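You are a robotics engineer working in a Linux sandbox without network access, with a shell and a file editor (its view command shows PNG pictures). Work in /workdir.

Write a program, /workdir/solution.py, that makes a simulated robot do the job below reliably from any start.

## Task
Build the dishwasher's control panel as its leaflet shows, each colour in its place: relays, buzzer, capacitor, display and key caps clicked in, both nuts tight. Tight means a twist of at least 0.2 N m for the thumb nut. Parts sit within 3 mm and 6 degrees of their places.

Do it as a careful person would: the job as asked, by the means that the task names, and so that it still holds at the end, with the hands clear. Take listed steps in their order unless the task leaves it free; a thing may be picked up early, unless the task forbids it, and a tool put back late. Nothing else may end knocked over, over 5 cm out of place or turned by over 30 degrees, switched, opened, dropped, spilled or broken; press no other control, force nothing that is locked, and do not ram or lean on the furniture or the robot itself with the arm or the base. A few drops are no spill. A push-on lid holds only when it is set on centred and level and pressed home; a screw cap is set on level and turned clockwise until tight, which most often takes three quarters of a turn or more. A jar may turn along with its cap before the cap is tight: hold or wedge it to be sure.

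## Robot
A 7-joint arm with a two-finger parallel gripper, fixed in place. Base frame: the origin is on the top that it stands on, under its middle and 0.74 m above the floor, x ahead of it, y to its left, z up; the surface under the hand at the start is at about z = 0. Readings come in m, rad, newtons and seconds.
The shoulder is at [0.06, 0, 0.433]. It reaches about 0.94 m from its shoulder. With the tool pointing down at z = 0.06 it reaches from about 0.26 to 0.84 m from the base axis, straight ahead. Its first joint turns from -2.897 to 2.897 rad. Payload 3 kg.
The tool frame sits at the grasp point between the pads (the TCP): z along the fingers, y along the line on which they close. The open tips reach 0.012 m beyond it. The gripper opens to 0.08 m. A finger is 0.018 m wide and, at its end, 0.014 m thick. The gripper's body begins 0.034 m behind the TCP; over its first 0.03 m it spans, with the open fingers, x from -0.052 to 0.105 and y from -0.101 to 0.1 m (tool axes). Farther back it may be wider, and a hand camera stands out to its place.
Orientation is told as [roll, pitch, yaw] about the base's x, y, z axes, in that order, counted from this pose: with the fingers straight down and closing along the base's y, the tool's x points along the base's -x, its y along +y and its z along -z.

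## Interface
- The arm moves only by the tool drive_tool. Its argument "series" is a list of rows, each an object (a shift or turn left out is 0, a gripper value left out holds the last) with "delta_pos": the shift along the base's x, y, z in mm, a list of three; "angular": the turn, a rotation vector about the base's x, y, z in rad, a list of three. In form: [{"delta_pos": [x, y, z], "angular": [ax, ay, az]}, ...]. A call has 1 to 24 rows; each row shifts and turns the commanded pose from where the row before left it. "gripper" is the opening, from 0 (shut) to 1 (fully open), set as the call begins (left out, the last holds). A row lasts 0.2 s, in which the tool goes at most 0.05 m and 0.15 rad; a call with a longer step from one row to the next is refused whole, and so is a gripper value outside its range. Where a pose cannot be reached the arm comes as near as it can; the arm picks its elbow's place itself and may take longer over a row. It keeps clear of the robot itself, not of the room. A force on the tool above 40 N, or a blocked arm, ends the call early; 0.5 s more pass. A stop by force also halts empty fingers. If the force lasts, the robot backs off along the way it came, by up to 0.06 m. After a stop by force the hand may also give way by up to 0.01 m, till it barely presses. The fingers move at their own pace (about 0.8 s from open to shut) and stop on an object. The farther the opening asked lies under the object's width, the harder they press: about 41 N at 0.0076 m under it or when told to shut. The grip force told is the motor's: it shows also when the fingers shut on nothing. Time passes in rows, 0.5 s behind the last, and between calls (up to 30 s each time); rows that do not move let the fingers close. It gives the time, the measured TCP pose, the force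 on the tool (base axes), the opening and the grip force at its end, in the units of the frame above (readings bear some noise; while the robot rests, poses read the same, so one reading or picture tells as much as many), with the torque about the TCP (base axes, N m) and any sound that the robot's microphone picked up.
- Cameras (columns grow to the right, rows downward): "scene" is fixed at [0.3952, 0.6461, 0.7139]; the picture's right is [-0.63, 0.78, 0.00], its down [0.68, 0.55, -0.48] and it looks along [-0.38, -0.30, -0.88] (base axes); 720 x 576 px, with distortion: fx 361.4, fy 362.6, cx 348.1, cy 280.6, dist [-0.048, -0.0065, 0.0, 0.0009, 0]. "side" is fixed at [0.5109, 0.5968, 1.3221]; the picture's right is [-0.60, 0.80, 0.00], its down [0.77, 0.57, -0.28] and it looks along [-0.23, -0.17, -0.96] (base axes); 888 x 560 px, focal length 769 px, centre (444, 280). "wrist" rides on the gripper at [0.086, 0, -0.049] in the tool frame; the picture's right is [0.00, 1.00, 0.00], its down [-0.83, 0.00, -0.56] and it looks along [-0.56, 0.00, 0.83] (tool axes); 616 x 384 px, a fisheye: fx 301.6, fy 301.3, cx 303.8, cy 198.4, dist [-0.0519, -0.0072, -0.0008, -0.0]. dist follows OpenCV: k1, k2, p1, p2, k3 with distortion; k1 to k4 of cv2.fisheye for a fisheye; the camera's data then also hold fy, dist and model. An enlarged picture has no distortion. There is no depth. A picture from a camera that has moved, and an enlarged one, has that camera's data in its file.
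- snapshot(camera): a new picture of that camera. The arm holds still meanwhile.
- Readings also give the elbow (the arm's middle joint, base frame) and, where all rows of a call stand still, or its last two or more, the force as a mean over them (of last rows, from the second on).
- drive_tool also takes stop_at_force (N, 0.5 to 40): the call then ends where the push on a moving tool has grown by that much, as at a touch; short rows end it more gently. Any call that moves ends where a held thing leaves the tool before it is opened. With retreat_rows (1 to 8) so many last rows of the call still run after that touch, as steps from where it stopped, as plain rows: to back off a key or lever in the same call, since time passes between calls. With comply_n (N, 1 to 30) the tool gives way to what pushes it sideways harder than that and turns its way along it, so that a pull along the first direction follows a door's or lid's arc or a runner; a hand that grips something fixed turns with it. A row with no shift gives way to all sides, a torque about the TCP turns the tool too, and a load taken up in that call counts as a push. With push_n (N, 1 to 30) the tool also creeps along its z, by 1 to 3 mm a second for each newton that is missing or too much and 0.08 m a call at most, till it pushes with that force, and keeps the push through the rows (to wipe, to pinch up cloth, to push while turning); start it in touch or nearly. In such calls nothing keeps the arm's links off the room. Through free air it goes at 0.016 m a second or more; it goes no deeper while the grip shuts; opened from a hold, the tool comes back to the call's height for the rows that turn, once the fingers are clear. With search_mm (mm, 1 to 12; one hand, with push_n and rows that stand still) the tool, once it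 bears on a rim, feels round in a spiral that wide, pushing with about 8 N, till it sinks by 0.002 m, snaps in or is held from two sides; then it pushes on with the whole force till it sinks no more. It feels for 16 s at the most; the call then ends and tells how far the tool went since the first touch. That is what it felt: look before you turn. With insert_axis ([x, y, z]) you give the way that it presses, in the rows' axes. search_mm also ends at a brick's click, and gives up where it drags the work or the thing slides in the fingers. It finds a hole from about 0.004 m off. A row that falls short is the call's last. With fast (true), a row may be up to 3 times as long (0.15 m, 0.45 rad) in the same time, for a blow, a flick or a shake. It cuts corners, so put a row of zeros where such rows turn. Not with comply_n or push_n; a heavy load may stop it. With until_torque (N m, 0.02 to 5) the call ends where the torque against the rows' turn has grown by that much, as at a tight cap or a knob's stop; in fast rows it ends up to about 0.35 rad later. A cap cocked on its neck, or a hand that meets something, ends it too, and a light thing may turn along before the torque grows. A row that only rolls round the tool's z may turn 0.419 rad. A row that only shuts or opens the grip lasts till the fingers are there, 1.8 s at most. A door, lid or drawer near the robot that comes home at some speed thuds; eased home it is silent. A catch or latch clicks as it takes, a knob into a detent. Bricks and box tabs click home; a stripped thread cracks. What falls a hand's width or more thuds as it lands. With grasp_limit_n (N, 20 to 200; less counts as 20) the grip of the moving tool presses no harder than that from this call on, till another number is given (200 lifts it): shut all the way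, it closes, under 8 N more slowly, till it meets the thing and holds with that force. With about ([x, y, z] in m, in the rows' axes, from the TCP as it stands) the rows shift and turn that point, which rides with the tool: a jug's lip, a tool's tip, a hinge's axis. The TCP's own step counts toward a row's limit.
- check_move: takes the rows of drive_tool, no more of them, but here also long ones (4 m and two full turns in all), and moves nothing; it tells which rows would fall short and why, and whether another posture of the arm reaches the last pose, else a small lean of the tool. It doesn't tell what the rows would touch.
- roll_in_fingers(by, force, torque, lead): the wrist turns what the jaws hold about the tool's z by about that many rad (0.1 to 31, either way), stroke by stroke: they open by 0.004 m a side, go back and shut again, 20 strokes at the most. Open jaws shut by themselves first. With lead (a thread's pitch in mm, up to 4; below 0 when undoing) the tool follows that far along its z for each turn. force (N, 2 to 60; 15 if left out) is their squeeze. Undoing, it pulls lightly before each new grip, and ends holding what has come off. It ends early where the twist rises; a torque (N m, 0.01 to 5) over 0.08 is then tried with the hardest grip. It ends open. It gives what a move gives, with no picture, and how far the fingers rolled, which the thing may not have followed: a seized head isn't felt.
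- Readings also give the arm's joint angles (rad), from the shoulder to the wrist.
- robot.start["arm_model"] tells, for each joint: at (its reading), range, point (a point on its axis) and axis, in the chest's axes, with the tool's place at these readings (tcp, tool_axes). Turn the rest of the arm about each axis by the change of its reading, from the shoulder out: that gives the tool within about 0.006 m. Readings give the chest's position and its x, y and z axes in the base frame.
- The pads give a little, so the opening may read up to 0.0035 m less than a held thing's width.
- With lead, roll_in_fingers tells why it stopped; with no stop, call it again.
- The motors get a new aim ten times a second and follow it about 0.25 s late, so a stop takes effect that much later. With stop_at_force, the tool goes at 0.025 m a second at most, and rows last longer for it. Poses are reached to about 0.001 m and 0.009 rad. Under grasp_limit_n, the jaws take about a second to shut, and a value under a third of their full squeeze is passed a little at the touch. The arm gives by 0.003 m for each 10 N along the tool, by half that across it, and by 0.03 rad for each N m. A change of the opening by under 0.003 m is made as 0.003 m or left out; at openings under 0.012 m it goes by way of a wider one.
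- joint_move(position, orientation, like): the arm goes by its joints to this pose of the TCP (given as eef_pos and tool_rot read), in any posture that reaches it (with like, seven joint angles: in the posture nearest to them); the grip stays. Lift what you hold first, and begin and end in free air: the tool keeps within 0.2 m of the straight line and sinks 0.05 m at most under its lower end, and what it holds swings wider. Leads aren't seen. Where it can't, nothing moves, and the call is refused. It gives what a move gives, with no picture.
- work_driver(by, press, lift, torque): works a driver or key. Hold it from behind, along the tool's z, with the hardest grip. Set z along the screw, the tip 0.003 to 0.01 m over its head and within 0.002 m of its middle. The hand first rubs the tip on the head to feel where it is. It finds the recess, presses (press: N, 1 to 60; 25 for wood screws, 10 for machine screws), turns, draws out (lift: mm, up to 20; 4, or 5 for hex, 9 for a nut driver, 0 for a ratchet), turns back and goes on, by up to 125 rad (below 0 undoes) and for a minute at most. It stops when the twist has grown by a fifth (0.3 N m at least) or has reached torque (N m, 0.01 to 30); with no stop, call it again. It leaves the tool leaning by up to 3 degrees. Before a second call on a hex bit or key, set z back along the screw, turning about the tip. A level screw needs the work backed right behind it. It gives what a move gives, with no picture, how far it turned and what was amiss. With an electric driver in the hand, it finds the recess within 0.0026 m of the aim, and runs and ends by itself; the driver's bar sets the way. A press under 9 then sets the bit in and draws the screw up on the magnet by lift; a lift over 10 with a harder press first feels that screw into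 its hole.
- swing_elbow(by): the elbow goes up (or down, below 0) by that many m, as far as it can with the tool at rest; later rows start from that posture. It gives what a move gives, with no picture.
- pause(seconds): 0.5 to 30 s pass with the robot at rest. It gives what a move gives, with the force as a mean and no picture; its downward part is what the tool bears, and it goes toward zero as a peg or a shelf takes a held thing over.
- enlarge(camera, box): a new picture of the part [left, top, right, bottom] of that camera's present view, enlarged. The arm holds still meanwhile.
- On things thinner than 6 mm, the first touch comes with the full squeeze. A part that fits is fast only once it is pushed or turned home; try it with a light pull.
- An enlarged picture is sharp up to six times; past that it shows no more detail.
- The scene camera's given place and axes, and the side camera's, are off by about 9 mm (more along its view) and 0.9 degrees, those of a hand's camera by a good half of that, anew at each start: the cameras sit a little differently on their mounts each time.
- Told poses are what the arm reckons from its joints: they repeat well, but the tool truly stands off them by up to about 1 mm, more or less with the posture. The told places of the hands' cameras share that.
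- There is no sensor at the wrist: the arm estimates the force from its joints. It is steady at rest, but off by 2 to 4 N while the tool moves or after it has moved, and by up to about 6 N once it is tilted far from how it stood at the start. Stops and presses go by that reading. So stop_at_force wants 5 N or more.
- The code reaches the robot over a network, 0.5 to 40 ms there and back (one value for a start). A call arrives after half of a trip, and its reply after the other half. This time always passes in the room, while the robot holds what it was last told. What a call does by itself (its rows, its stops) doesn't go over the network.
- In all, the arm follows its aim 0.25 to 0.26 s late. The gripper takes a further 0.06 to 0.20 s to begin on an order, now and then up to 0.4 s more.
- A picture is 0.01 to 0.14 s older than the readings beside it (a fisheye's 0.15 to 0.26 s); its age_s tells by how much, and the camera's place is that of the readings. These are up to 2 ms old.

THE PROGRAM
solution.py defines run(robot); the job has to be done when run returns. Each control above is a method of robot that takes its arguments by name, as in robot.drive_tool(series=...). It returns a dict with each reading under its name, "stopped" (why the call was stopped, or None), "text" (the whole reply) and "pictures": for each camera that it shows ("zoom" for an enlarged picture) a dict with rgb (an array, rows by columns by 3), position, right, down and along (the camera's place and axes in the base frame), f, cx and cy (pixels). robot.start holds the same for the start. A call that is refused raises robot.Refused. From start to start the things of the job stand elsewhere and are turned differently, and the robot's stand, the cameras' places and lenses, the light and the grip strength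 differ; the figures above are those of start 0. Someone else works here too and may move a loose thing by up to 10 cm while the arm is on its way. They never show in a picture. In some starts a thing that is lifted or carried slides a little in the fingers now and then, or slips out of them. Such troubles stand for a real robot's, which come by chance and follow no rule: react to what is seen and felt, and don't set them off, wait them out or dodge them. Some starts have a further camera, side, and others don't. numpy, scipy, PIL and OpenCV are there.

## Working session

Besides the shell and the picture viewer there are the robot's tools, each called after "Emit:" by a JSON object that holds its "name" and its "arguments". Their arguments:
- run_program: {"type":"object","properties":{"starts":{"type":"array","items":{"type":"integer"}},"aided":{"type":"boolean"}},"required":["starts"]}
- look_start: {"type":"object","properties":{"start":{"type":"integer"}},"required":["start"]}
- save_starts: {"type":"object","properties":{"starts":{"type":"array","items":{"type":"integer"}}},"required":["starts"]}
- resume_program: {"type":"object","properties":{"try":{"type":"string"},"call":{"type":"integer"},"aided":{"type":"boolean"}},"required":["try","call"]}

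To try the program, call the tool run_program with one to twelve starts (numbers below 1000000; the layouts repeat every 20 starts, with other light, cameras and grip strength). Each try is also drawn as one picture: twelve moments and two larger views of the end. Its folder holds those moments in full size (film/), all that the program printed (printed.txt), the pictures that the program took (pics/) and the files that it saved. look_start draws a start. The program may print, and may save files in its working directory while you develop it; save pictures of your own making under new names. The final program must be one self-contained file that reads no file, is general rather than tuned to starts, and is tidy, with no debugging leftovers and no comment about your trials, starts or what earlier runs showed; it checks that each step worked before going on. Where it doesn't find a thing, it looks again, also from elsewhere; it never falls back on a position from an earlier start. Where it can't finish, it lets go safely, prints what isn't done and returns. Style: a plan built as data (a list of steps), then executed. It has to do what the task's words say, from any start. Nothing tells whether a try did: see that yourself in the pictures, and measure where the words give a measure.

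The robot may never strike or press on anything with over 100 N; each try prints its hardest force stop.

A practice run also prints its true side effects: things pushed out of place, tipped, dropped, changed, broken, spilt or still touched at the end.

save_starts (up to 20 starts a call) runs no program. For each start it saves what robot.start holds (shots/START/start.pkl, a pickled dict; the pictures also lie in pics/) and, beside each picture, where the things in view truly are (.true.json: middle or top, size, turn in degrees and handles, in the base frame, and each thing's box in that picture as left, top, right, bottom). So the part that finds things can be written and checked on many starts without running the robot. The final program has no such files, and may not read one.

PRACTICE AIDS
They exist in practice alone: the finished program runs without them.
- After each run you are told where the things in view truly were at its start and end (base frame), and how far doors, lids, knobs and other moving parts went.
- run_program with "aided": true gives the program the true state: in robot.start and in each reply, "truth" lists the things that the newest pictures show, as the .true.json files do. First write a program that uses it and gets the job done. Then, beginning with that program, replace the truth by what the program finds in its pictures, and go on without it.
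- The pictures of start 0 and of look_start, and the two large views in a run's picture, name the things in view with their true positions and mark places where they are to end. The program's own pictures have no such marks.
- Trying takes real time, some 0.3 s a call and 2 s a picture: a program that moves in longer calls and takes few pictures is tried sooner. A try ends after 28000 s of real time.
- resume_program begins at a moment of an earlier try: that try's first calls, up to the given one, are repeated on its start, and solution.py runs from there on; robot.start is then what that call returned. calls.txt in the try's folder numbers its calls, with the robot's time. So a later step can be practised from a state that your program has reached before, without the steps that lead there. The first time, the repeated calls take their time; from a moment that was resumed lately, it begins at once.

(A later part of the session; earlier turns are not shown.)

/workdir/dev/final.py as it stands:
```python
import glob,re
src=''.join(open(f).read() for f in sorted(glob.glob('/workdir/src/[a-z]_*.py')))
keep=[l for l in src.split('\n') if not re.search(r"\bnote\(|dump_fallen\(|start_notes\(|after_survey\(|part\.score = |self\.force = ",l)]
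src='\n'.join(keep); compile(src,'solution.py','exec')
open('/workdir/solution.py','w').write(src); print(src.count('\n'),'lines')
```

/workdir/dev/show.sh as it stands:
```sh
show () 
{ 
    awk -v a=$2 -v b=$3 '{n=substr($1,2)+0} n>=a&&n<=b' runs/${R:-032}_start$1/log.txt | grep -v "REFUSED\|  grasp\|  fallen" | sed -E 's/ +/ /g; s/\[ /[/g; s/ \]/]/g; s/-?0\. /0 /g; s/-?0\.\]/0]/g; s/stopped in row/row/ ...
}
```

```bash
cd /workdir; cp -r src dev/src_040; for s in 123 102 128 134 137 138; do echo "== $s lower: $(grep -c ' lower ' runs/040_start$s/log.txt) feel: $(grep -c ' feel ' runs/040_start$s/log.txt)"; done; for s in 123 102; do echo "== 039 $s lower: $(grep -c ' lower ' runs/039_start$s/log.txt) feel: $(grep -c ' feel ' runs/039_start$s/log.txt)"; done; grep -n "drift\|lower purple\| feel \|in hand purple\|TROUBLE" runs/040_start138/log.txt | tail -60 | sed -E 's/ +/ /g' | cut -c1-170
```

```text
== 123 lower: 21 feel: 2
== 102 lower: 25 feel: 4
== 128 lower: 17 feel: 1
== 134 lower: 30 feel: 8
== 137 lower: 20 feel: 1
== 138 lower: 35 feel: 12
== 039 123 lower: 51 feel: 22
== 039 102 lower: 44 feel: 16
200:c780 feel it sank and bears again, or is held from t [ 0.4 -0.3 1. ]
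205:c792 TROUBLE Setback: the red key cap does not click in this way round. 1264s
225:c878 drift 0.8535 [-0.9 -0.5]
243:c949 drift 0.814 [-1.1 -0.3]
245:c952 feel it sank and bears again, or is held from t [-2. 2.7 2.3]
250:c964 TROUBLE Setback: the white key cap does not click in this way round. 1495s
278:c1084 drift 0.8123 [-1. -0.5]
298:c1160 drift 0.47 [-0.5 -0.3]
300:c1163 feel [-0.1 2.3 1.8]
305:c1177 TROUBLE Setback: the yellow key cap does not click in this way round. 1740s
332:c1292 drift 0.8119 [-0.9 -0. ]
342:c1335 #70 in hand purple key cap 0.9054 [ 0. 0.5 -0.3]mm [-0. -0. 0.]deg
349:c1366 #72 in hand purple key cap 0.8665 [-0. 0.3 -0.4]mm [-0. -0. 0.]deg
350:c1366 drift 0.6705 [-0.2 -0.1]
351:c1368 lower purple key cap 0.008 stopped in row 13: t [ 0.2 0.1 16.4]mm [ 0.1 -0.1 -0.2]deg [0.2 0.6 0.6]
352:c1369 feel [-0.7 0.3 -0.4]
353:c1372 lower purple key cap 0.008 stopped in row 5: th [ 0.5 0.2 16.5]mm [ 0.1 -0.1 -0.1]deg [0.6 1.3 0.6]
354:c1373 feel [ 0.3 1. -0.8]
355:c1376 lower purple key cap 0.008 stopped in row 5: th [ 0.6 -0.2 16.5]mm [ 0.1 -0.1 -0.2]deg [-0.1 1.8 -0.1]
356:c1376 TROUBLE Setback: the purple key cap does not go into its place. 1999s
360:c1397 #73 in hand purple key cap 0.8905 [-0.9 -0.2 -0.3]mm [-0. -0. -0.]deg
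367:c1425 #75 in hand purple key cap 0.8639 [ 1.1 0.2 -0.7]mm [ 0. -0. 0.]deg
368:c1425 drift 0.7512 [-1.1 0. ]
369:c1427 lower purple key cap 0.008 stopped in row 13: t [ 0. 0.2 16.2]mm [-0.1 0.1 0.1]deg [0.3 1.8 0.2]
370:c1428 feel [ 1.7 1.4 -1. ]
371:c1431 lower purple key cap 0.008 stopped in row 5: th [-0.1 0.9 16.1]mm [-0.1 0.1 0.1]deg [1.1 1. 0.9]
372:c1432 feel [ 0.4 1.7 -0.1]
373:c1435 lower purple key cap 0.008 stopped in row 5: th [-0.1 0.6 16.2]mm [-0.2 0.2 0.1]deg [ 0.1 0.9 -0.6]
374:c1435 TROUBLE Setback: the purple key cap does not go into its place. 2088s
378:c1451 #76 in hand purple key cap 0.9608 [-0.1 0.7 -0.8]mm [-0. -0. 0.]deg
385:c1479 #78 in hand purple key cap 0.8495 [ 0. 0.4 -0.2]mm [-0. 0. 0.]deg
386:c1479 drift 0.6513 [-0.3 0.1]
387:c1481 lower purple key cap 0.008 stopped in row 13: t [ 0.1 -0.1 16.3]mm [-0. -0.2 -0.3]deg [-1.2 1.1 -0.3]
388:c1482 feel [-0.4 1.4 0. ]
389:c1485 lower purple key cap 0.008 stopped in row 4: th [ 0.3 -0.4 16.6]mm [-0. -0. -0.1]deg [ 0.1 2.4 -1. ]
390:c1486 feel [ 0.8 -0.1 -0.4]
391:c1489 lower purple key cap 0.008 stopped in row 4: th [-0.2 -0.6 15.9]mm [-0.2 0.2 0.1]deg [0.4 1.1 0.3]
392:c1489 TROUBLE Setback: the purple key cap does not go into its place. 2181s
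396:c1505 #79 in hand purple key cap 0.9017 [-0.1 -0.3 -1.3]mm [-0. -0. 0.]deg
403:c1535 #81 in hand purple key cap 0.8628 [ 1.2 -0.1 -0.7]mm [ 0. -0. 0.]deg
404:c1535 drift 0.7807 [-0.9 0. ]
405:c1537 lower purple key cap 0.008 stopped in row 13: t [-0. -0.1 16.3]mm [-0.2 -0. -0.1]deg [0.4 2.6 2.4]
406:c1538 feel [-0.6 -0.4 0. ]
407:c1541 lower purple key cap 0.008 stopped in row 4: th [-0.3 -0.6 16.2]mm [ 0. -0. -0.1]deg [0. 0.6 0.6]
408:c1542 feel [-0.8 1.5 -0.3]
409:c1545 lower purple key cap 0.008 stopped in row 5: th [-0.2 0.1 16.2]mm [-0.1 -0.2 -0.2]deg [0.6 1. 0. ]
410:c1545 TROUBLE Setback: the purple key cap does not go into its place. 2267s
414:c1561 #82 in hand purple key cap 0.9711 [-0.1 0.5 -0.7]mm [-0. -0. 0.]deg
421:c1589 #84 in hand purple key cap 0.9588 [-0. 0.3 -0.3]mm [-0. -0. 0.]deg
422:c1589 drift 0.6551 [-0.3 0.2]
423:c1591 lower purple key cap 0.008 stopped in row 13: t [ 0.3 -0.3 16.2]mm [ 0.2 -0.1 0.1]deg [-0.5 -0.1 0.4]
425:c1592 feel the arm was blocked (arm near the robot's [ 0. 1.6 -0.3]
426:c1593 lower purple key cap 0.008 [-1.4 0.3 7. ]mm [-0.1 0. -0.1]deg [-0.9 2. -0.9]
430:c1604 TROUBLE Setback: the purple key cap does not click in this way round. 2343s
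435:c1634 #85 in hand purple key cap 0.8434 [-0.7 0.9 1. ]mm [-0.1 0. 0. ]deg
442:c1672 #87 in hand purple key cap 0.8507 [ 1.7 -0.3 -0.4]mm [ 0. -0. -0.]deg
451:c1706 #90 in hand purple key cap 0.9782 [-0. 0.2 -0.2]mm [-0. -0. 0.]deg
452:c1706 drift 0.7239 [-1. 0.3]
453:c1708 lower purple key cap 0.008 [0.1 0.5 7.6]mm [0. 0. 0.1]deg [ 0.1 1.4 -0.4]
472:c1776 drift 0.6839 [-0.7 0. ]
```

```bash
cd /workdir; . dev/show.sh; grep -n "TROUBLE" runs/040_start137/log.txt | head -3; R=040 show 137 60 260 | cut -c1-170 | head -70
```

```text
37:c101  TROUBLE Setback: the black relay does not click in this way round. 174s
64:c207  TROUBLE Setback: the black relay does not click in this way round. 304s
233:c868  TROUBLE Setback: the red key cap slipped out of the fingers. 1324s
c61 low [0.1 -0.5 48.4]mm [-0.1 0.2 0.2]deg
c62 lower circuit board 1.072e-07 [-0.1 -0.2 -0.2]mm [-0.2 0.1 0.2]deg [0.3 1.2 -1.5]
c66 #5 seated circuit board 0.8268 [-0.6 0.5 0.1]mm [-0.1 0.2 0.1]deg
c72 #6 refit black relay 0.9889 [-0.9 -0.2 0.1]mm [0 0 0.5]deg
c76 grip black relay 0.0192 0.02 [0.2 -0.2 0.4]mm [0.1 0.1 0.2]deg
c91 #7 in hand black relay 0.463 [-2.8 0 5.9]mm [0 4.1 0]deg
c91 drift 0.7328 [-0.4 -0.2]
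c93 lower black relay 0.003 [0.4 0 2.7]mm [0.1 0.1 0.2]deg [-0.3 2.6 0.4]
c93 down [0.4 0 2.7]mm [0.1 0.1 0.2]deg False
c100 press row 15: F changed by as much [0.3 -0.6 3.9]mm [0.1 0.5 0.2]deg [-0.2 2.7 -0.5]
c101 clicked black relay False 
c101 TROUBLE Setback: the black relay does not click in this way round. 174s
c110 grip black relay 0.0192 0.02 [0.2 0 0.1]mm [0.1 0.2 -0.2]deg
c133 #8 in hand black relay 0.7103 [0.6 -0.9 0.9]mm [0 -2.7 0]deg
c134 set down black relay [-0.1 -0.2 0.2]mm [0.3 -0.2 0]deg 15
c144 #9 sight black relay 0.9839 [435.2 66.2 13.9] [0 -1. 0]
c144 #10 refit black relay 0.9839 [-5.3 -3.9 -0.1]mm [0 0 -0.2]deg
c148 grip black relay 0.02 0.02 [-0.1 0 -0.1]mm [0.1 -0.1 0.1]deg
c162 #11 in hand black relay 0.7447 [0.1 -0.5 0]mm [0 0 0]deg
c163 set down black relay [0.5 -0.1 0]mm [0.1 0 0.3]deg 32
c172 #12 sight black relay 1.015 [435.2 64.6 10.7] [0 0 1.]
c172 #13 refit black relay 1.015 [-5.2 -4.8 0.2]mm [0 0 -0.1]deg
c176 grip black relay 0.0192 0.02 [-0.1 -0.2 -0.2]mm [-0.1 0.2 -0.1]deg
c197 #14 in hand black relay 0.7035 [-2.9 0 2.4]mm [0 8.2 0]deg
c197 drift 0.725 [0.6 -0.6]
c199 lower black relay 0.003 [-0.1 -0.5 3.]mm [0 0 0.1]deg [0.5 0.6 0.6]
c199 down [-0.1 -0.5 3.]mm [0 0 0.1]deg False
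c206 press row 14: F changed by as much [0.4 0 4.6]mm [0.2 0.2 -0.2]deg [-0.8 3. 1.4]
c207 clicked black relay False 
c207 TROUBLE Setback: the black relay does not click in this way round. 304s
c216 grip black relay 0.0191 0.02 [0.3 -0.2 -0.2]mm [0.1 0.1 0.2]deg
c243 #15 in hand black relay 0.5921 [0.1 -0.9 0.4]mm [0 0 0]deg
c244 set down black relay [-0.1 -0.3 -1.]mm [0 -0.1 -0.3]deg 13
c252 #16 sight black relay 0.9316 [436.6 61.5 14.] [0 1. 0]
c252 #17 refit black relay 0.9316 [-3.1 -7.6 0]mm [0 0 0.3]deg
c258 #18 refit black relay 0.9514 [0.1 0 0.1]mm [0 0 0]deg
```

```bash
cd /workdir; export OMP_NUM_THREADS=1 OPENBLAS_NUM_THREADS=1; python3 dev/final.py; python3 dev/lint.py; grep -n "note(\|truth\|dump_\|pickle\|open(" solution.py | head; cp solution.py dev/solution_041.py
```

```text
2091 lines
unused []
undefined set()
long []
```

Emit:
{"name": "run_program", "arguments": {"starts": [160,161,162,163,164,165,166,167,168,169,170,171]}}

```text
start 160: the program ran to its end; ended at 1952 s after 1300 calls; force stops 0; side effects: none; picture: runs/041_start160/film.png
truly, at the start (base frame, m): circuit board middle [0.071, 0.61, 0.012], turned -130.0 degrees; panel fascia middle [0.211, 0.058, 0.021], turned -90.0 degrees; black relay middle [0.324, 0.573, 0.011], turned 19.0 degrees; blue relay middle [0.275, 0.591, 0.011], turned 25.0 degrees; orange relay middle [0.231, 0.698, 0.011], turned -1.0 degrees; display module middle [0.338, 0.185, 0.012], turned -53.0 degrees; round buzzer middle [0.341, 0.497, 0.008], turned -146.0 degrees; brown capacitor middle [0.388, 0.663, 0.007], turned -128.0 degrees; red key cap middle [0.38, 0.121, 0.008], turned 151.0 degrees; white key cap middle [0.392, 0.037, 0.008], turned -149.0 degrees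; yellow key cap middle [0.41, 0.505, 0.008], turned -8.0 degrees; purple key cap middle [0.465, 0.072, 0.008], turned -154.0 degrees; green key cap middle [0.429, 0.248, 0.008], turned 176.0 degrees; thumb nut middle [0.363, 0.345, 0.008], turned 86.0 degrees; thumb nut middle [0.532, 0.105, 0.008], turned 177.0 degrees; panel leaflet middle [0.572, 0.4, 0.133], turned -90.0 degrees
truly, at the end (base frame, m): circuit board middle [0.242, 0.401, 0.03], turned -90.0 degrees; panel fascia middle [0.242, 0.4, 0.045], turned -90.0 degrees; black relay middle [0.263, 0.495, 0.031], turned 90.0 degrees; blue relay middle [0.263, 0.465, 0.031], turned -90.0 degrees; orange relay middle [0.263, 0.435, 0.031], turned -90.0 degrees; display module middle [0.219, 0.473, 0.033], turned -90.0 degrees; round buzzer middle [0.263, 0.355, 0.029], turned 76.0 degrees; brown capacitor middle [0.263, 0.318, 0.031], turned 13.0 degrees; red key cap middle [0.219, 0.423, 0.047], turned -90.0 degrees; white key cap middle [0.219, 0.393, 0.047], turned 92.0 degrees; yellow key cap middle [0.219, 0.363, 0.047], turned 89.0 degrees; purple key cap middle [0.219, 0.333, 0.047], turned 89.0 degrees; green key cap middle [0.219, 0.303, 0.047], turned 90.0 degrees; thumb nut middle [0.239, 0.518, 0.058], turned 4.0 degrees; thumb nut middle [0.261, 0.282, 0.057], turned 78.0 degrees; panel leaflet middle [0.572, 0.4, 0.133], turned -90.0 degrees
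Setback: the black relay slipped out of the fingers.
Setback: the white key cap does not click in this way round.
Setback: the purple key cap does not click in this way round.
The control panel is built.

start 161: the program ran to its end; ended at 2057 s after 1403 calls; force stops 1, the hardest at 40 N; side effects: none; picture: runs/041_start161/film.png
truly, at the start (base frame, m): circuit board middle [0.362, 0.1, 0.012], turned -124.0 degrees; panel fascia middle [-0.1, -0.325, 0.021], turned -150.0 degrees; black relay middle [0.296, -0.231, 0.011], turned -56.0 degrees; blue relay middle [0.52, -0.204, 0.011], turned 98.0 degrees; orange relay middle [0.384, -0.161, 0.011], turned -108.0 degrees; display module middle [0.241, -0.334, 0.012], turned -35.0 degrees; round buzzer middle [0.487, 0.069, 0.008], turned 44.0 degrees; brown capacitor middle [0.516, -0.015, 0.007], turned 138.0 degrees; red key cap middle [0.084, -0.359, 0.008], turned 152.0 degrees; white key cap middle [0.173, -0.378, 0.008], turned -124.0 degrees; yellow key cap middle [0.421, -0.092, 0.008], turned -76.0 degrees; purple key cap middle [0.099, -0.419, 0.008], turned -53.0 degrees; green key cap middle [0.122, -0.519, 0.008], turned -24.0 degrees; thumb nut middle [0.006, -0.473, 0.008], turned 15.0 degrees; thumb nut middle [-0.03, -0.52, 0.008], turned -20.0 degrees; panel leaflet middle [0.37, -0.416, 0.133], turned -135.0 degrees
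truly, at the end (base frame, m): circuit board middle [0.172, -0.172, 0.03], turned -135.0 degrees; panel fascia middle [0.171, -0.172, 0.045], turned -135.0 degrees; black relay middle [0.253, -0.121, 0.031], turned 45.0 degrees; orange relay middle [0.211, -0.163, 0.031], turned -135.0 degrees; display module middle [0.207, -0.105, 0.033], turned -135.0 degrees; red key cap middle [0.171, -0.14, 0.047], turned 45.0 degrees; white key cap middle [0.15, -0.161, 0.047], turned 46.0 degrees; yellow key cap middle [0.129, -0.183, 0.047], turned -136.0 degrees; purple key cap middle [0.107, -0.204, 0.047], turned 47.0 degrees; green key cap middle [0.086, -0.225, 0.047], turned 43.0 degrees; thumb nut middle [0.252, -0.086, 0.058], turned -117.0 degrees; thumb nut middle [0.101, -0.268, 0.057], turned -162.0 degrees; panel leaflet middle [0.366, -0.432, 0.133], turned -136.0 degrees
Setback: the arm finds no way.
Setback: the red key cap does not click in this way round.
Setback: the yellow key cap does not click in this way round.
Setback: the green key cap met something on its way down.
The control panel is built.

start 162: the program ran to its end; ended at 3404 s after 2415 calls; force stops 1, the hardest at 40 N; side effects: none; picture: runs/041_start162/film.png
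truly, at the start (base frame, m): circuit board middle [0.283, 0.623, 0.012], turned -101.0 degrees; panel fascia middle [0.218, -0.089, 0.021], turned -84.0 degrees; black relay middle [0.081, 0.359, 0.011], turned -66.0 degrees; blue relay middle [0.206, 0.454, 0.011], turned -39.0 degrees; orange relay middle [0.401, 0.697, 0.011], turned -67.0 degrees; display module middle [0.435, 0.226, 0.012], turned -68.0 degrees; round buzzer middle [0.461, 0.647, 0.008], turned -163.0 degrees; brown capacitor middle [0.459, 0.51, 0.007], turned 53.0 degrees; red key cap middle [0.347, 0.004, 0.008], turned -167.0 degrees; white key cap middle [0.346, -0.084, 0.008], turned -129.0 degrees; yellow key cap middle [0.37, 0.447, 0.008], turned 97.0 degrees; purple key cap middle [0.37, 0.199, 0.008], turned -137.0 degrees; green key cap middle [0.366, 0.148, 0.008], turned -98.0 degrees; thumb nut middle [0.423, -0.027, 0.008], turned -109.0 degrees; thumb nut middle [0.42, 0.04, 0.008], turned 168.0 degrees; panel leaflet middle [0.572, 0.25, 0.133], turned -90.0 degrees
truly, at the end (base frame, m): circuit board middle [0.244, 0.25, 0.03], turned -90.0 degrees; panel fascia middle [0.244, 0.25, 0.045], turned -90.0 degrees; display module middle [0.221, 0.322, 0.033], turned -90.0 degrees; red key cap middle [0.221, 0.272, 0.047], turned -91.0 degrees; white key cap middle [0.221, 0.242, 0.047], turned 92.0 degrees; yellow key cap middle [0.221, 0.212, 0.047], turned -91.0 degrees; purple key cap middle [0.221, 0.182, 0.047], turned 91.0 degrees; green key cap middle [0.221, 0.152, 0.047], turned 89.0 degrees; thumb nut middle [0.239, 0.368, 0.058], turned 163.0 degrees; thumb nut middle [0.261, 0.132, 0.057], turned 68.0 degrees; panel leaflet middle [0.572, 0.25, 0.133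], turned -90.0 degrees
Setback: the red key cap does not click in this way round.
Setback: the white key cap does not click in this way round.
Setback: the yellow key cap does not go into its place.
Setback: the arm cannot go down there.
Setback: the arm cannot go down there.
Setback: the yellow key cap does not go into its place.
Setback: the yellow key cap does not go into its place.
Setback: the yellow key cap does not go into its place.
Setback: the yellow key cap does not go into its place.
Setback: the yellow key cap does not go into its place.
Setback: the yellow key cap does not go into its place.
Setback: the yellow key cap does not go into its place.
Setback: the yellow key cap does not go into its place.
Setback: the yellow key cap does not go into its place.
Setback: the yellow key cap does not go into its place.
Setback: the yellow key cap does not click in this way round.
Setback: the purple key cap does not click in this way round.
Setback: the green key cap does not click in this way round.
The control panel is built.

start 163: the program ran to its end; ended at 2281 s after 1508 calls; force stops 1, the hardest at 41 N; side effects: none; picture: runs/041_start163/film.png
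truly, at the start (base frame, m): circuit board middle [0.276, 0.069, 0.012], turned 156.0 degrees; panel fascia middle [-0.125, -0.333, 0.021], turned -158.0 degrees; black relay middle [0.538, -0.115, 0.011], turned -130.0 degrees; blue relay middle [0.474, 0.068, 0.011], turned -71.0 degrees; orange relay middle [0.531, -0.045, 0.011], turned -5.0 degrees; display module middle [0.301, -0.243, 0.012], turned -91.0 degrees; round buzzer middle [0.554, 0.016, 0.008], turned -166.0 degrees; brown capacitor middle [0.417, -0.021, 0.007], turned -125.0 degrees; red key cap middle [0.321, -0.172, 0.008], turned 44.0 degrees; white key cap middle [0.16, -0.38, 0.008], turned 76.0 degrees; yellow key cap middle [0.091, -0.454, 0.008], turned 144.0 degrees; purple key cap middle [0.091, -0.365, 0.008], turned 179.0 degrees; green key cap middle [0.053, -0.544, 0.008], turned -15.0 degrees; thumb nut middle [0.247, -0.281, 0.008], turned -71.0 degrees; thumb nut middle [-0.047, -0.476, 0.008], turned -99.0 degrees; panel leaflet middle [0.404, -0.404, 0.133], turned -135.0 degrees
truly, at the end (base frame, m): circuit board middle [0.171, -0.172, 0.03], turned -135.0 degrees; panel fascia middle [0.171, -0.172, 0.045], turned -135.0 degrees; black relay middle [0.253, -0.121, 0.031], turned 45.0 degrees; orange relay middle [0.21, -0.163, 0.031], turned 45.0 degrees; display module middle [0.206, -0.105, 0.033], turned -135.0 degrees; red key cap middle [0.171, -0.14, 0.047], turned 44.0 degrees; white key cap middle [0.15, -0.162, 0.047], turned -135.0 degrees; yellow key cap middle [0.128, -0.183, 0.047], turned 46.0 degrees; purple key cap middle [0.107, -0.204, 0.047], turned 46.0 degrees; green key cap middle [0.086, -0.225, 0.047], turned -135.0 degrees; thumb nut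 middle [0.101, -0.268, 0.057], turned 143.0 degrees; thumb nut middle [0.252, -0.086, 0.058], turned 122.0 degrees; panel leaflet middle [0.408, -0.404, 0.133], turned -135.0 degrees
Setback: the grip on the buzzer is not as planned.
Setback: the white key cap does not click in this way round.
Setback: the purple key cap does not go into its place.
Setback: the purple key cap does not go into its place.
Setback: the purple key cap does not go into its place.
Setback: the purple key cap does not go into its place.
Setback: the purple key cap does not click in this way round.
The control panel is built.

start 164: the program ran to its end; ended at 2397 s after 1673 calls; force stops 1, the hardest at 40 N; side effects: none; picture: runs/041_start164/film.png
truly, at the start (base frame, m): circuit board middle [0.078, 0.613, 0.012], turned -28.0 degrees; panel fascia middle [0.194, 0.029, 0.021], turned -97.0 degrees; black relay middle [0.441, 0.351, 0.011], turned 100.0 degrees; blue relay middle [0.503, 0.608, 0.011], turned 99.0 degrees; orange relay middle [0.388, 0.363, 0.011], turned 106.0 degrees; display module middle [0.359, 0.68, 0.012], turned 110.0 degrees; round buzzer middle [0.358, 0.474, 0.008], turned -43.0 degrees; brown capacitor middle [0.337, 0.342, 0.007], turned 74.0 degrees; red key cap middle [0.42, 0.218, 0.008], turned 62.0 degrees; white key cap middle [0.392, 0.168, 0.008], turned 14.0 degrees; yellow key cap middle [0.367, 0.528, 0.008], turned -177.0 degrees; purple key cap middle [0.392, 0.064, 0.008], turned -177.0 degrees; green key cap middle [0.367, 0.285, 0.008], turned -63.0 degrees; thumb nut middle [0.322, 0.1, 0.008], turned 82.0 degrees; thumb nut middle [0.366, -0.009, 0.008], turned 52.0 degrees; panel leaflet middle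 [0.572, 0.35, 0.133], turned -90.0 degrees
truly, at the end (base frame, m): circuit board middle [0.242, 0.349, 0.03], turned -90.0 degrees; panel fascia middle [0.243, 0.349, 0.045], turned -90.0 degrees; black relay middle [0.263, 0.444, 0.031], turned -90.0 degrees; orange relay middle [0.263, 0.384, 0.031], turned 90.0 degrees; display module middle [0.219, 0.421, 0.033], turned -90.0 degrees; red key cap middle [0.219, 0.371, 0.047], turned 90.0 degrees; white key cap middle [0.22, 0.341, 0.047], turned -89.0 degrees; yellow key cap middle [0.22, 0.311, 0.047], turned -91.0 degrees; purple key cap middle [0.22, 0.281, 0.047], turned 93.0 degrees; green key cap middle [0.22, 0.251, 0.047], turned 88.0 degrees; thumb nut middle [0.239, 0.468, 0.058], turned 3.0 degrees; thumb nut middle [0.261, 0.232, 0.057], turned -54.0 degrees; panel leaflet middle [0.578, 0.355, 0.133], turned -89.0 degrees
Setback: the blue relay slipped out of the fingers.
Setback: the arm finds no way.
Setback: the red key cap slipped out of the fingers.
Setback: the red key cap does not click in this way round.
Setback: the white key cap does not click in this way round.
Setback: the purple key cap slipped out of the fingers.
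Setback: the purple key cap does not click in this way round.
Setback: the green key cap does not click in this way round.
The control panel is built.

start 165: the program ran to its end; ended at 2129 s after 1462 calls; force stops 0; side effects: none; picture: runs/041_start165/film.png
truly, at the start (base frame, m): circuit board middle [0.079, 0.507, 0.012], turned 70.0 degrees; panel fascia middle [0.215, -0.1, 0.021], turned -102.0 degrees; black relay middle [0.377, 0.476, 0.011], turned -44.0 degrees; blue relay middle [0.4, 0.391, 0.011], turned -27.0 degrees; orange relay middle [0.285, 0.557, 0.011], turned 95.0 degrees; display module middle [0.327, 0.321, 0.012], turned 105.0 degrees; round buzzer middle [0.304, 0.504, 0.008], turned 14.0 degrees; brown capacitor middle [0.162, 0.2, 0.007], turned -140.0 degrees; red key cap middle [0.373, 0.085, 0.008], turned 155.0 degrees; white key cap middle [0.418, -0.068, 0.008], turned -98.0 degrees; yellow key cap middle [0.387, 0.29, 0.008], turned 36.0 degrees; purple key cap middle [0.453, -0.018, 0.008], turned 14.0 degrees; green key cap middle [0.358, 0.195, 0.008], turned -119.0 degrees; thumb nut middle [0.418, -0.121, 0.008], turned 176.0 degrees; thumb nut middle [0.348, 0.001, 0.008], turned -92.0 degrees
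truly, at the end (base frame, m): circuit board middle [0.244, 0.25, 0.03], turned -90.0 degrees; panel fascia middle [0.244, 0.25, 0.045], turned -90.0 degrees; black relay middle [0.265, 0.344, 0.031], turned 89.0 degrees; blue relay middle [0.265, 0.314, 0.031], turned 90.0 degrees; orange relay middle [0.265, 0.284, 0.031], turned -90.0 degrees; display module middle [0.221, 0.322, 0.033], turned -90.0 degrees; round buzzer middle [0.265, 0.204, 0.029], turned 165.0 degrees; brown capacitor middle [0.265, 0.167, 0.031], turned 7.0 degrees; red key cap middle [0.221, 0.272, 0.047], turned 91.0 degrees; white key cap middle [0.221, 0.242, 0.047], turned -89.0 degrees; yellow key cap middle [0.221, 0.212, 0.047], turned -92.0 degrees; purple key cap middle [0.221, 0.182, 0.047], turned -90.0 degrees; green key cap middle [0.221, 0.152, 0.047], turned 93.0 degrees; thumb nut middle [0.261, 0.132, 0.057], turned 75.0 degrees; thumb nut middle [0.239, 0.368, 0.058], turned 178.0 degrees; panel leaflet middle [0.572, 0.25, 0.133], turned -90.0 degrees
Setback: the red key cap slipped out of the fingers.
Setback: the red key cap slipped out of the fingers.
Setback: the white key cap does not click in this way round.
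Setback: the green key cap does not go into its place.
Setback: the green key cap slipped out of the fingers.
Setback: the green key cap slipped out of the fingers.
Setback: the green key cap does not click in this way round.
The control panel is built.

start 166: the program ran to its end; ended at 2157 s after 1425 calls; force stops 0; side effects: none; picture: runs/041_start166/film.png
truly, at the start (base frame, m): circuit board middle [0.047, 0.674, 0.012], turned 23.0 degrees; panel fascia middle [0.247, -0.007, 0.021], turned -74.0 degrees; black relay middle [0.495, 0.604, 0.011], turned 3.0 degrees; blue relay middle [0.36, 0.617, 0.011], turned -7.0 degrees; orange relay middle [0.213, 0.559, 0.011], turned 166.0 degrees; display module middle [0.068, 0.435, 0.012], turned 134.0 degrees; round buzzer middle [0.471, 0.695, 0.008], turned -62.0 degrees; brown capacitor middle [0.42, 0.556, 0.007], turned 174.0 degrees; red key cap middle [0.327, 0.369, 0.008], turned 29.0 degrees; white key cap middle [0.449, -0.024, 0.008], turned 45.0 degrees; yellow key cap middle [0.349, 0.228, 0.008], turned 32.0 degrees; purple key cap middle [0.435, 0.116, 0.008], turned 96.0 degrees; green key cap middle [0.374, 0.362, 0.008], turned 6.0 degrees; thumb nut middle [0.411, 0.184, 0.008], turned -168.0 degrees; thumb nut middle [0.363, 0.445, 0.008], turned -124.0 degrees; panel leaflet middle [0.572, 0.35, 0.133], turned -90.0 degrees
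truly, at the end (base frame, m): circuit board middle [0.242, 0.351, 0.03], turned -90.0 degrees; panel fascia middle [0.242, 0.35, 0.045], turned -90.0 degrees; blue relay middle [0.263, 0.415, 0.031], turned 91.0 degrees; orange relay middle [0.263, 0.385, 0.031], turned 90.0 degrees; display module middle [0.219, 0.423, 0.033], turned -90.0 degrees; red key cap middle [0.219, 0.373, 0.047], turned 90.0 degrees; white key cap middle [0.219, 0.343, 0.047], turned 90.0 degrees; yellow key cap middle [0.219, 0.313, 0.047], turned 90.0 degrees; purple key cap middle [0.219, 0.283, 0.047], turned -91.0 degrees; green key cap middle [0.219, 0.253, 0.047], turned -89.0 degrees; thumb nut middle [0.239, 0.468, 0.058], turned 119.0 degrees; thumb nut middle [0.261, 0.232, 0.057], turned 137.0 degrees; panel leaflet middle [0.572, 0.35, 0.133], turned -90.0 degrees
Setback: the red key cap does not click in this way round.
Setback: the white key cap does not click in this way round.
Setback: the purple key cap does not click in this way round.
The control panel is built.

start 167: the program ran to its end; ended at 2143 s after 1486 calls; force stops 0; side effects: none; picture: runs/041_start167/film.png
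truly, at the start (base frame, m): circuit board middle [0.221, 0.162, 0.012], turned 108.0 degrees; panel fascia middle [0.133, -0.518, 0.021], turned -103.0 degrees; black relay middle [0.398, -0.122, 0.011], turned 25.0 degrees; blue relay middle [0.363, -0.238, 0.011], turned 146.0 degrees; orange relay middle [0.526, 0.1, 0.011], turned -92.0 degrees; display module middle [0.394, 0.096, 0.012], turned -65.0 degrees; round buzzer middle [0.355, -0.18, 0.008], turned -150.0 degrees; brown capacitor middle [0.067, -0.19, 0.007], turned 151.0 degrees; red key cap middle [0.376, -0.393, 0.008], turned 17.0 degrees; white key cap middle [0.451, -0.605, 0.008], turned 172.0 degrees; yellow key cap middle [0.255, -0.388, 0.008], turned 123.0 degrees; purple key cap middle [0.306, -0.611, 0.008], turned 103.0 degrees; green key cap middle [0.348, -0.345, 0.008], turned -117.0 degrees; thumb nut middle [0.336, -0.468, 0.008], turned -2.0 degrees; thumb nut middle [0.49, -0.521, 0.008], turned 117.0 degrees; chipped impeller middle [0.203, -0.75, 0.011], turned -90.0 degrees
truly, at the end (base frame, m): circuit board middle [0.243, -0.2, 0.03], turned -90.0 degrees; panel fascia middle [0.244, -0.199, 0.045], turned -90.0 degrees; black relay middle [0.265, -0.106, 0.031], turned 90.0 degrees; blue relay middle [0.265, -0.136, 0.031], turned 90.0 degrees; display module middle [0.221, -0.128, 0.033], turned -90.0 degrees; round buzzer middle [0.264, -0.246, 0.029], turned 122.0 degrees; brown capacitor middle [0.264, -0.283, 0.031], turned -48.0 degrees; red key cap middle [0.22, -0.178, 0.047], turned 90.0 degrees; white key cap middle [0.22, -0.208, 0.047], turned -89.0 degrees; yellow key cap middle [0.22, -0.238, 0.047], turned 90.0 degrees; purple key cap middle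 [0.22, -0.268, 0.047], turned 91.0 degrees; green key cap middle [0.22, -0.298, 0.047], turned -92.0 degrees; thumb nut middle [0.239, -0.082, 0.058], turned -16.0 degrees; thumb nut middle [0.261, -0.318, 0.057], turned 20.0 degrees; panel leaflet middle [0.553, -0.2, 0.133], turned -91.0 degrees
Setback: the red key cap does not click in this way round.
Setback: the yellow key cap does not click in this way round.
Setback: the purple key cap does not click in this way round.
Setback: the green key cap does not click in this way round.
The control panel is built.

start 168: the program ran to its end; ended at 2461 s after 1673 calls; force stops 0; side effects: none; picture: runs/041_start168/film.png
truly, at the start (base frame, m): circuit board middle [0.274, 0.129, 0.012], turned -11.0 degrees; panel fascia middle [-0.137, -0.333, 0.021], turned -146.0 degrees; black relay middle [0.385, -0.173, 0.011], turned 128.0 degrees; blue relay middle [0.438, -0.042, 0.011], turned -81.0 degrees; orange relay middle [0.485, 0.046, 0.011], turned -171.0 degrees; display module middle [0.259, -0.241, 0.012], turned 37.0 degrees; round buzzer middle [0.329, -0.184, 0.008], turned 178.0 degrees; brown capacitor middle [0.407, -0.078, 0.007], turned -168.0 degrees; red key cap middle [-0.051, -0.515, 0.008], turned 168.0 degrees; white key cap middle [0.179, -0.308, 0.008], turned -160.0 degrees; yellow key cap middle [0.034, -0.383, 0.008], turned -133.0 degrees; purple key cap middle [0.24, -0.355, 0.008], turned -152.0 degrees; green key cap middle [0.115, -0.508, 0.008], turned -108.0 degrees; thumb nut middle [0.19, -0.573, 0.008], turned 1.0 degrees; thumb nut middle [0.129, -0.346, 0.008], turned 60.0 degrees; panel leaflet middle [0.404, -0.404, 0.133], turned -135.0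 degrees
truly, at the end (base frame, m): circuit board middle [0.171, -0.172, 0.03], turned -135.0 degrees; panel fascia middle [0.171, -0.172, 0.045], turned -135.0 degrees; black relay middle [0.252, -0.12, 0.031], turned -135.0 degrees; blue relay middle [0.231, -0.141, 0.031], turned 45.0 degrees; display module middle [0.206, -0.104, 0.033], turned -135.0 degrees; red key cap middle [0.17, -0.14, 0.047], turned -135.0 degrees; white key cap middle [0.149, -0.161, 0.047], turned -134.0 degrees; yellow key cap middle [0.128, -0.182, 0.047], turned 45.0 degrees; purple key cap middle [0.107, -0.203, 0.047], turned 44.0 degrees; green key cap middle [0.085, -0.225, 0.047], turned 45.0 degrees; thumb nut middle [0.101, -0.268, 0.057], turned -145.0 degrees; thumb nut middle [0.252, -0.086, 0.058], turned -60.0 degrees; panel leaflet middle [0.404, -0.406, 0.133], turned -135.0 degrees
Setback: the red key cap does not click in this way round.
Setback: the white key cap does not click in this way round.
Setback: the yellow key cap does not click in this way round.
Setback: the purple key cap does not go into its place.
Setback: the purple key cap does not go into its place.
Setback: the purple key cap does not go into its place.
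Setback: the purple key cap does not click in this way round.
The control panel is built.

start 169: the program ran to its end; ended at 2492 s after 1727 calls; force stops 0; side effects: none; picture: runs/041_start169/film.png
truly, at the start (base frame, m): circuit board middle [0.093, 0.623, 0.012], turned -57.0 degrees; panel fascia middle [0.193, -0.058, 0.021], turned -87.0 degrees; black relay middle [0.31, 0.504, 0.011], turned -37.0 degrees; blue relay middle [0.239, 0.608, 0.011], turned -14.0 degrees; orange relay middle [0.144, 0.343, 0.011], turned -166.0 degrees; display module middle [0.363, 0.185, 0.012], turned -133.0 degrees; round buzzer middle [0.434, 0.649, 0.008], turned -91.0 degrees; brown capacitor middle [0.403, 0.57, 0.007], turned 99.0 degrees; red key cap middle [0.436, 0.154, 0.008], turned 149.0 degrees; white key cap middle [0.371, -0.1, 0.008], turned 35.0 degrees; yellow key cap middle [0.372, 0.41, 0.008], turned -131.0 degrees; purple key cap middle [0.574, -0.068, 0.008], turned 68.0 degrees; green key cap middle [0.434, 0.246, 0.008], turned -125.0 degrees; thumb nut middle [0.385, 0.309, 0.008], turned -20.0 degrees; thumb nut middle [0.292, 0.016, 0.008], turned 37.0 degrees; panel leaflet middle [0.572, 0.3, 0.133], turned -90.0 degrees
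truly, at the end (base frame, m): circuit board middle [0.242, 0.3, 0.03], turned -90.0 degrees; panel fascia middle [0.243, 0.3, 0.045], turned -90.0 degrees; black relay middle [0.263, 0.394, 0.031], turned 90.0 degrees; blue relay middle [0.263, 0.364, 0.031], turned 90.0 degrees; display module middle [0.219, 0.372, 0.033], turned -90.0 degrees; red key cap middle [0.219, 0.322, 0.047], turned -90.0 degrees; white key cap middle [0.219, 0.292, 0.047], turned 88.0 degrees; yellow key cap middle [0.219, 0.262, 0.047], turned -90.0 degrees; purple key cap middle [0.22, 0.232, 0.047], turned 90.0 degrees; green key cap middle [0.22, 0.202, 0.047], turned -88.0 degrees; thumb nut middle [0.261, 0.182, 0.057], turned -115.0 degrees; thumb nut middle [0.239, 0.418, 0.058], turned -47.0 degrees; panel leaflet middle [0.574, 0.305, 0.133], turned -89.0 degrees
Setback: the red key cap does not click in this way round.
Setback: the white key cap does not click in this way round.
Setback: the yellow key cap does not click in this way round.
Setback: the yellow key cap slipped out of the fingers.
Setback: the yellow key cap does not click in this way round.
Setback: the yellow key cap slipped out of the fingers.
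Setback: the hand met something on its way to the yellow key cap.
Setback: the purple key cap does not go into its place.
Setback: the purple key cap does not click in this way round.
The control panel is built.

start 170: the program ran to its end; ended at 1958 s after 1366 calls; force stops 2, the hardest at 45 N; side effects: none; picture: runs/041_start170/film.png
truly, at the start (base frame, m): circuit board middle [0.226, 0.006, 0.012], turned -90.0 degrees; panel fascia middle [0.121, -0.64, 0.021], turned -69.0 degrees; black relay middle [0.363, -0.05, 0.011], turned -46.0 degrees; blue relay middle [0.456, 0.037, 0.011], turned 116.0 degrees; orange relay middle [0.068, -0.155, 0.011], turned 103.0 degrees; display module middle [0.413, -0.113, 0.012], turned -74.0 degrees; round buzzer middle [0.137, -0.216, 0.008], turned 99.0 degrees; brown capacitor middle [0.388, -0.434, 0.007], turned 63.0 degrees; red key cap middle [0.38, -0.635, 0.008], turned 51.0 degrees; white key cap middle [0.329, -0.476, 0.008], turned 56.0 degrees; yellow key cap middle [0.337, -0.161, 0.008], turned 168.0 degrees; purple key cap middle [0.366, -0.316, 0.008], turned 179.0 degrees; green key cap middle [0.416, -0.274, 0.008], turned 147.0 degrees; thumb nut middle [0.361, -0.217, 0.008], turned -64.0 degrees; thumb nut middle [0.251, -0.708, 0.008], turned 101.0 degrees
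truly, at the end (base frame, m): circuit board middle [0.243, -0.299, 0.03], turned -90.0 degrees; panel fascia middle [0.243, -0.3, 0.045], turned -90.0 degrees; black relay middle [0.264, -0.205, 0.031], turned -90.0 degrees; blue relay middle [0.264, -0.235, 0.031], turned 90.0 degrees; orange relay middle [0.264, -0.265, 0.031], turned 90.0 degrees; display module middle [0.22, -0.227, 0.033], turned -90.0 degrees; round buzzer middle [0.264, -0.345, 0.029], turned -23.0 degrees; brown capacitor middle [0.264, -0.382, 0.031], turned -12.0 degrees; red key cap middle [0.22, -0.277, 0.047], turned -91.0 degrees; white key cap middle [0.22, -0.307, 0.047], turned 90.0 degrees; yellow key cap middle [0.22, -0.337, 0.047], turned -90.0 degrees; purple key cap middle [0.22, -0.367, 0.047], turned 91.0 degrees; green key cap middle [0.22, -0.397, 0.047], turned -91.0 degrees; thumb nut middle [0.261, -0.418, 0.057], turned -167.0 degrees; thumb nut middle [0.239, -0.182, 0.058], turned 11.0 degrees; panel leaflet middle [0.572, -0.3, 0.133], turned -90.0 degrees
Setback: the red key cap does not click in this way round.
Setback: the purple key cap does not click in this way round.
Setback: the green key cap does not click in this way round.
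The control panel is built.

start 171: the program ran to its end; ended at 2109 s after 1457 calls; force stops 0; side effects: none; picture: runs/041_start171/film.png
truly, at the start (base frame, m): circuit board middle [0.272, 0.118, 0.012], turned 32.0 degrees; panel fascia middle [-0.152, -0.301, 0.021], turned -118.0 degrees; black relay middle [0.442, -0.019, 0.011], turned -97.0 degrees; blue relay middle [0.439, -0.169, 0.011], turned 112.0 degrees; orange relay middle [0.548, -0.097, 0.011], turned 74.0 degrees; display module middle [0.227, -0.367, 0.012], turned -172.0 degrees; round buzzer middle [0.342, -0.226, 0.008], turned 43.0 degrees; brown capacitor middle [0.364, -0.1, 0.007], turned 93.0 degrees; red key cap middle [0.277, -0.231, 0.008], turned -76.0 degrees; white key cap middle [0.16, -0.54, 0.008], turned -93.0 degrees; yellow key cap middle [0.042, -0.558, 0.008], turned 101.0 degrees; purple key cap middle [0.209, -0.633, 0.008], turned 40.0 degrees; green key cap middle [0.289, -0.29, 0.008], turned -85.0 degrees; thumb nut middle [0.137, -0.417, 0.008], turned 128.0 degrees; panel leaflet middle [0.404, -0.397, 0.133], turned -134.0 degrees
truly, at the end (base frame, m): circuit board middle [0.171, -0.172, 0.03], turned -135.0 degrees; panel fascia middle [0.172, -0.172, 0.045], turned -135.0 degrees; display module middle [0.206, -0.105, 0.033], turned -135.0 degrees; red key cap middle [0.171, -0.14, 0.047], turned 45.0 degrees; white key cap middle [0.149, -0.161, 0.047], turned -134.0 degrees; yellow key cap middle [0.128, -0.183, 0.047], turned -135.0 degrees; purple key cap middle [0.107, -0.204, 0.047], turned 44.0 degrees; green key cap middle [0.086, -0.225, 0.047], turned -134.0 degrees; thumb nut middle [0.252, -0.086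, 0.058], turned 123.0 degrees; thumb nut middle [0.101, -0.268, 0.057], turned -25.0 degrees; panel leaflet middle [0.404, -0.397, 0.133], turned -134.0 degrees
Setback: the white key cap slipped out of the fingers.
Setback: the white key cap does not click in this way round.
Setback: the yellow key cap does not click in this way round.
Setback: the purple key cap does not go into its place.
Setback: the purple key cap does not click in this way round.
The control panel is built.
```

```bash
cd /workdir; cmp solution.py dev/solution_041.py && echo same; ls runs/041_start162 runs/041_start162/film | head -40
```

```text
same
runs/041_start162:
calls.txt
film
film.png
pics
printed.txt
solution.py

runs/041_start162/film:
00_0s.png
01_84s.png
02_169s.png
03_328s.png
04_629s.png
05_872s.png
06_1198s.png
07_1634s.png
08_2236s.png
09_2611s.png
10_3051s.png
11_3404s.png
```

View /workdir/runs/041_start162/film.png

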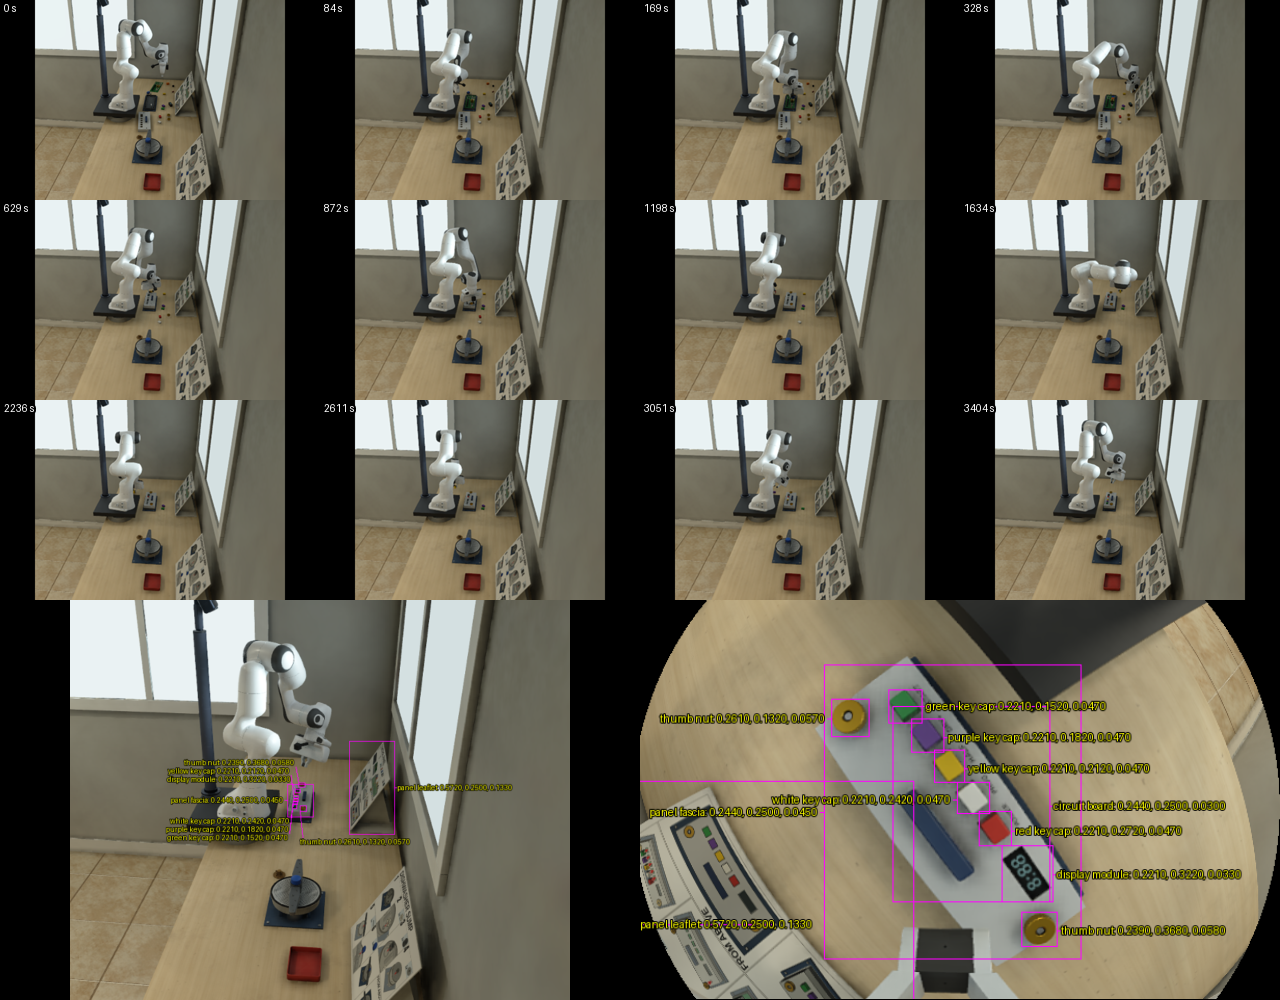

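```bash
cd /workdir; head -3 runs/041_start162/calls.txt | cut -c1-300; grep -n "search_mm" runs/041_start162/calls.txt | cut -c1-260 | tail -40; cat src/d_arm.py
```

```text
1 2.0 s joint_move
2 3.1 s pause
3 3.1 s snapshot


# ---------------------------------------------------------------- moving the arm

def rows_along(poses):
    rows = []
    for a, b in zip(poses, poses[1:]):
        step, spin = between(a, b)
        rows.append({'delta_pos': (step / MM).tolist(), 'angular': spin.tolist()})
    return rows


def rows_between(start, goal, step, spin_step=0.135):
    way, spin = between(start, goal)
    count = int(np.ceil(max(np.clip(norm(way) / step, 1, 24), norm(way) / 0.045, norm(spin) / spin_step)))
    return rows_along(blend(start, goal, np.linspace(0, 1, count + 1)))


def still(count):
    return [{'delta_pos': [0.0, 0.0, 0.0]}] * count


class Arm:
    """The robot's controls in terms of poses, with the commanded pose kept as `aim`."""

    def __init__(self, robot):
        self.robot = robot
        self.snapped = False
        self.read(robot.start)
        self.aim = self.pose

    def read(self, reply):
        roll, pitch, yaw = reply['tool_rot']
        self.pose = shift(*reply['eef_pos']) @ turn(Z, yaw) @ turn(Y, pitch) @ turn(X, roll) @ DOWN
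        self.q = np.array(reply['joint angles'])
        self.gap = reply['finger_gap']
        self.force = np.array(reply['ft_force'])
        self.stopped = reply['stopped'] or ''
        self.snapped |= any(line.startswith('heard') and 'snap' in line for line in reply['text'].splitlines())

    def call(self, control, **arguments):
        try:
            reply = getattr(self.robot, control)(**arguments)
        except self.robot.Refused as refusal:
            raise Blocked(f'{control} was refused: {refusal}') from None
        if 'eef_pos' in reply:
            self.read(reply)
        return reply

    def swing(self, q):
        """Goes by the joints to the posture q, or as far toward it as is granted; tells whether it got there."""
        for share in (1, 0.5, 0.25, 0.12):
            posture = self.q + share * (q - self.q)
            goal = tool_pose(posture)
            angles = Rotation.from_matrix((goal @ DOWN)[:3, :3]).as_euler('xyz')
            try:
                self.call('joint_move', position=goal[:3, 3].tolist(), orientation=angles.tolist(), like=posture.tolist())
            except Blocked:
                note('REFUSED', share, np.round(self.q, 3).tolist(), np.round(q, 3).tolist())
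                continue
            self.aim = self.pose if self.stopped else goal
            return share == 1
        raise Blocked('the arm finds no way')

    def slide(self, goal, step=0.02, spin_step=0.135, **options):
        """Goes straight to the goal; tells whether it went the whole way."""
        self.call('drive_tool', series=rows_between(self.aim, goal, step, spin_step), **options)
        self.aim = self.pose if self.stopped else goal
        return not self.stopped

    def can_slide(self, *goals):
        rows = rows_along([self.aim, *goals])
        return 'fall short' not in self.call('check_move', series=rows)['text']

    def jaws(self, opening):
        self.call('drive_tool', series=still(1), gripper=float(np.clip(opening / 0.08, 0, 1)))
```

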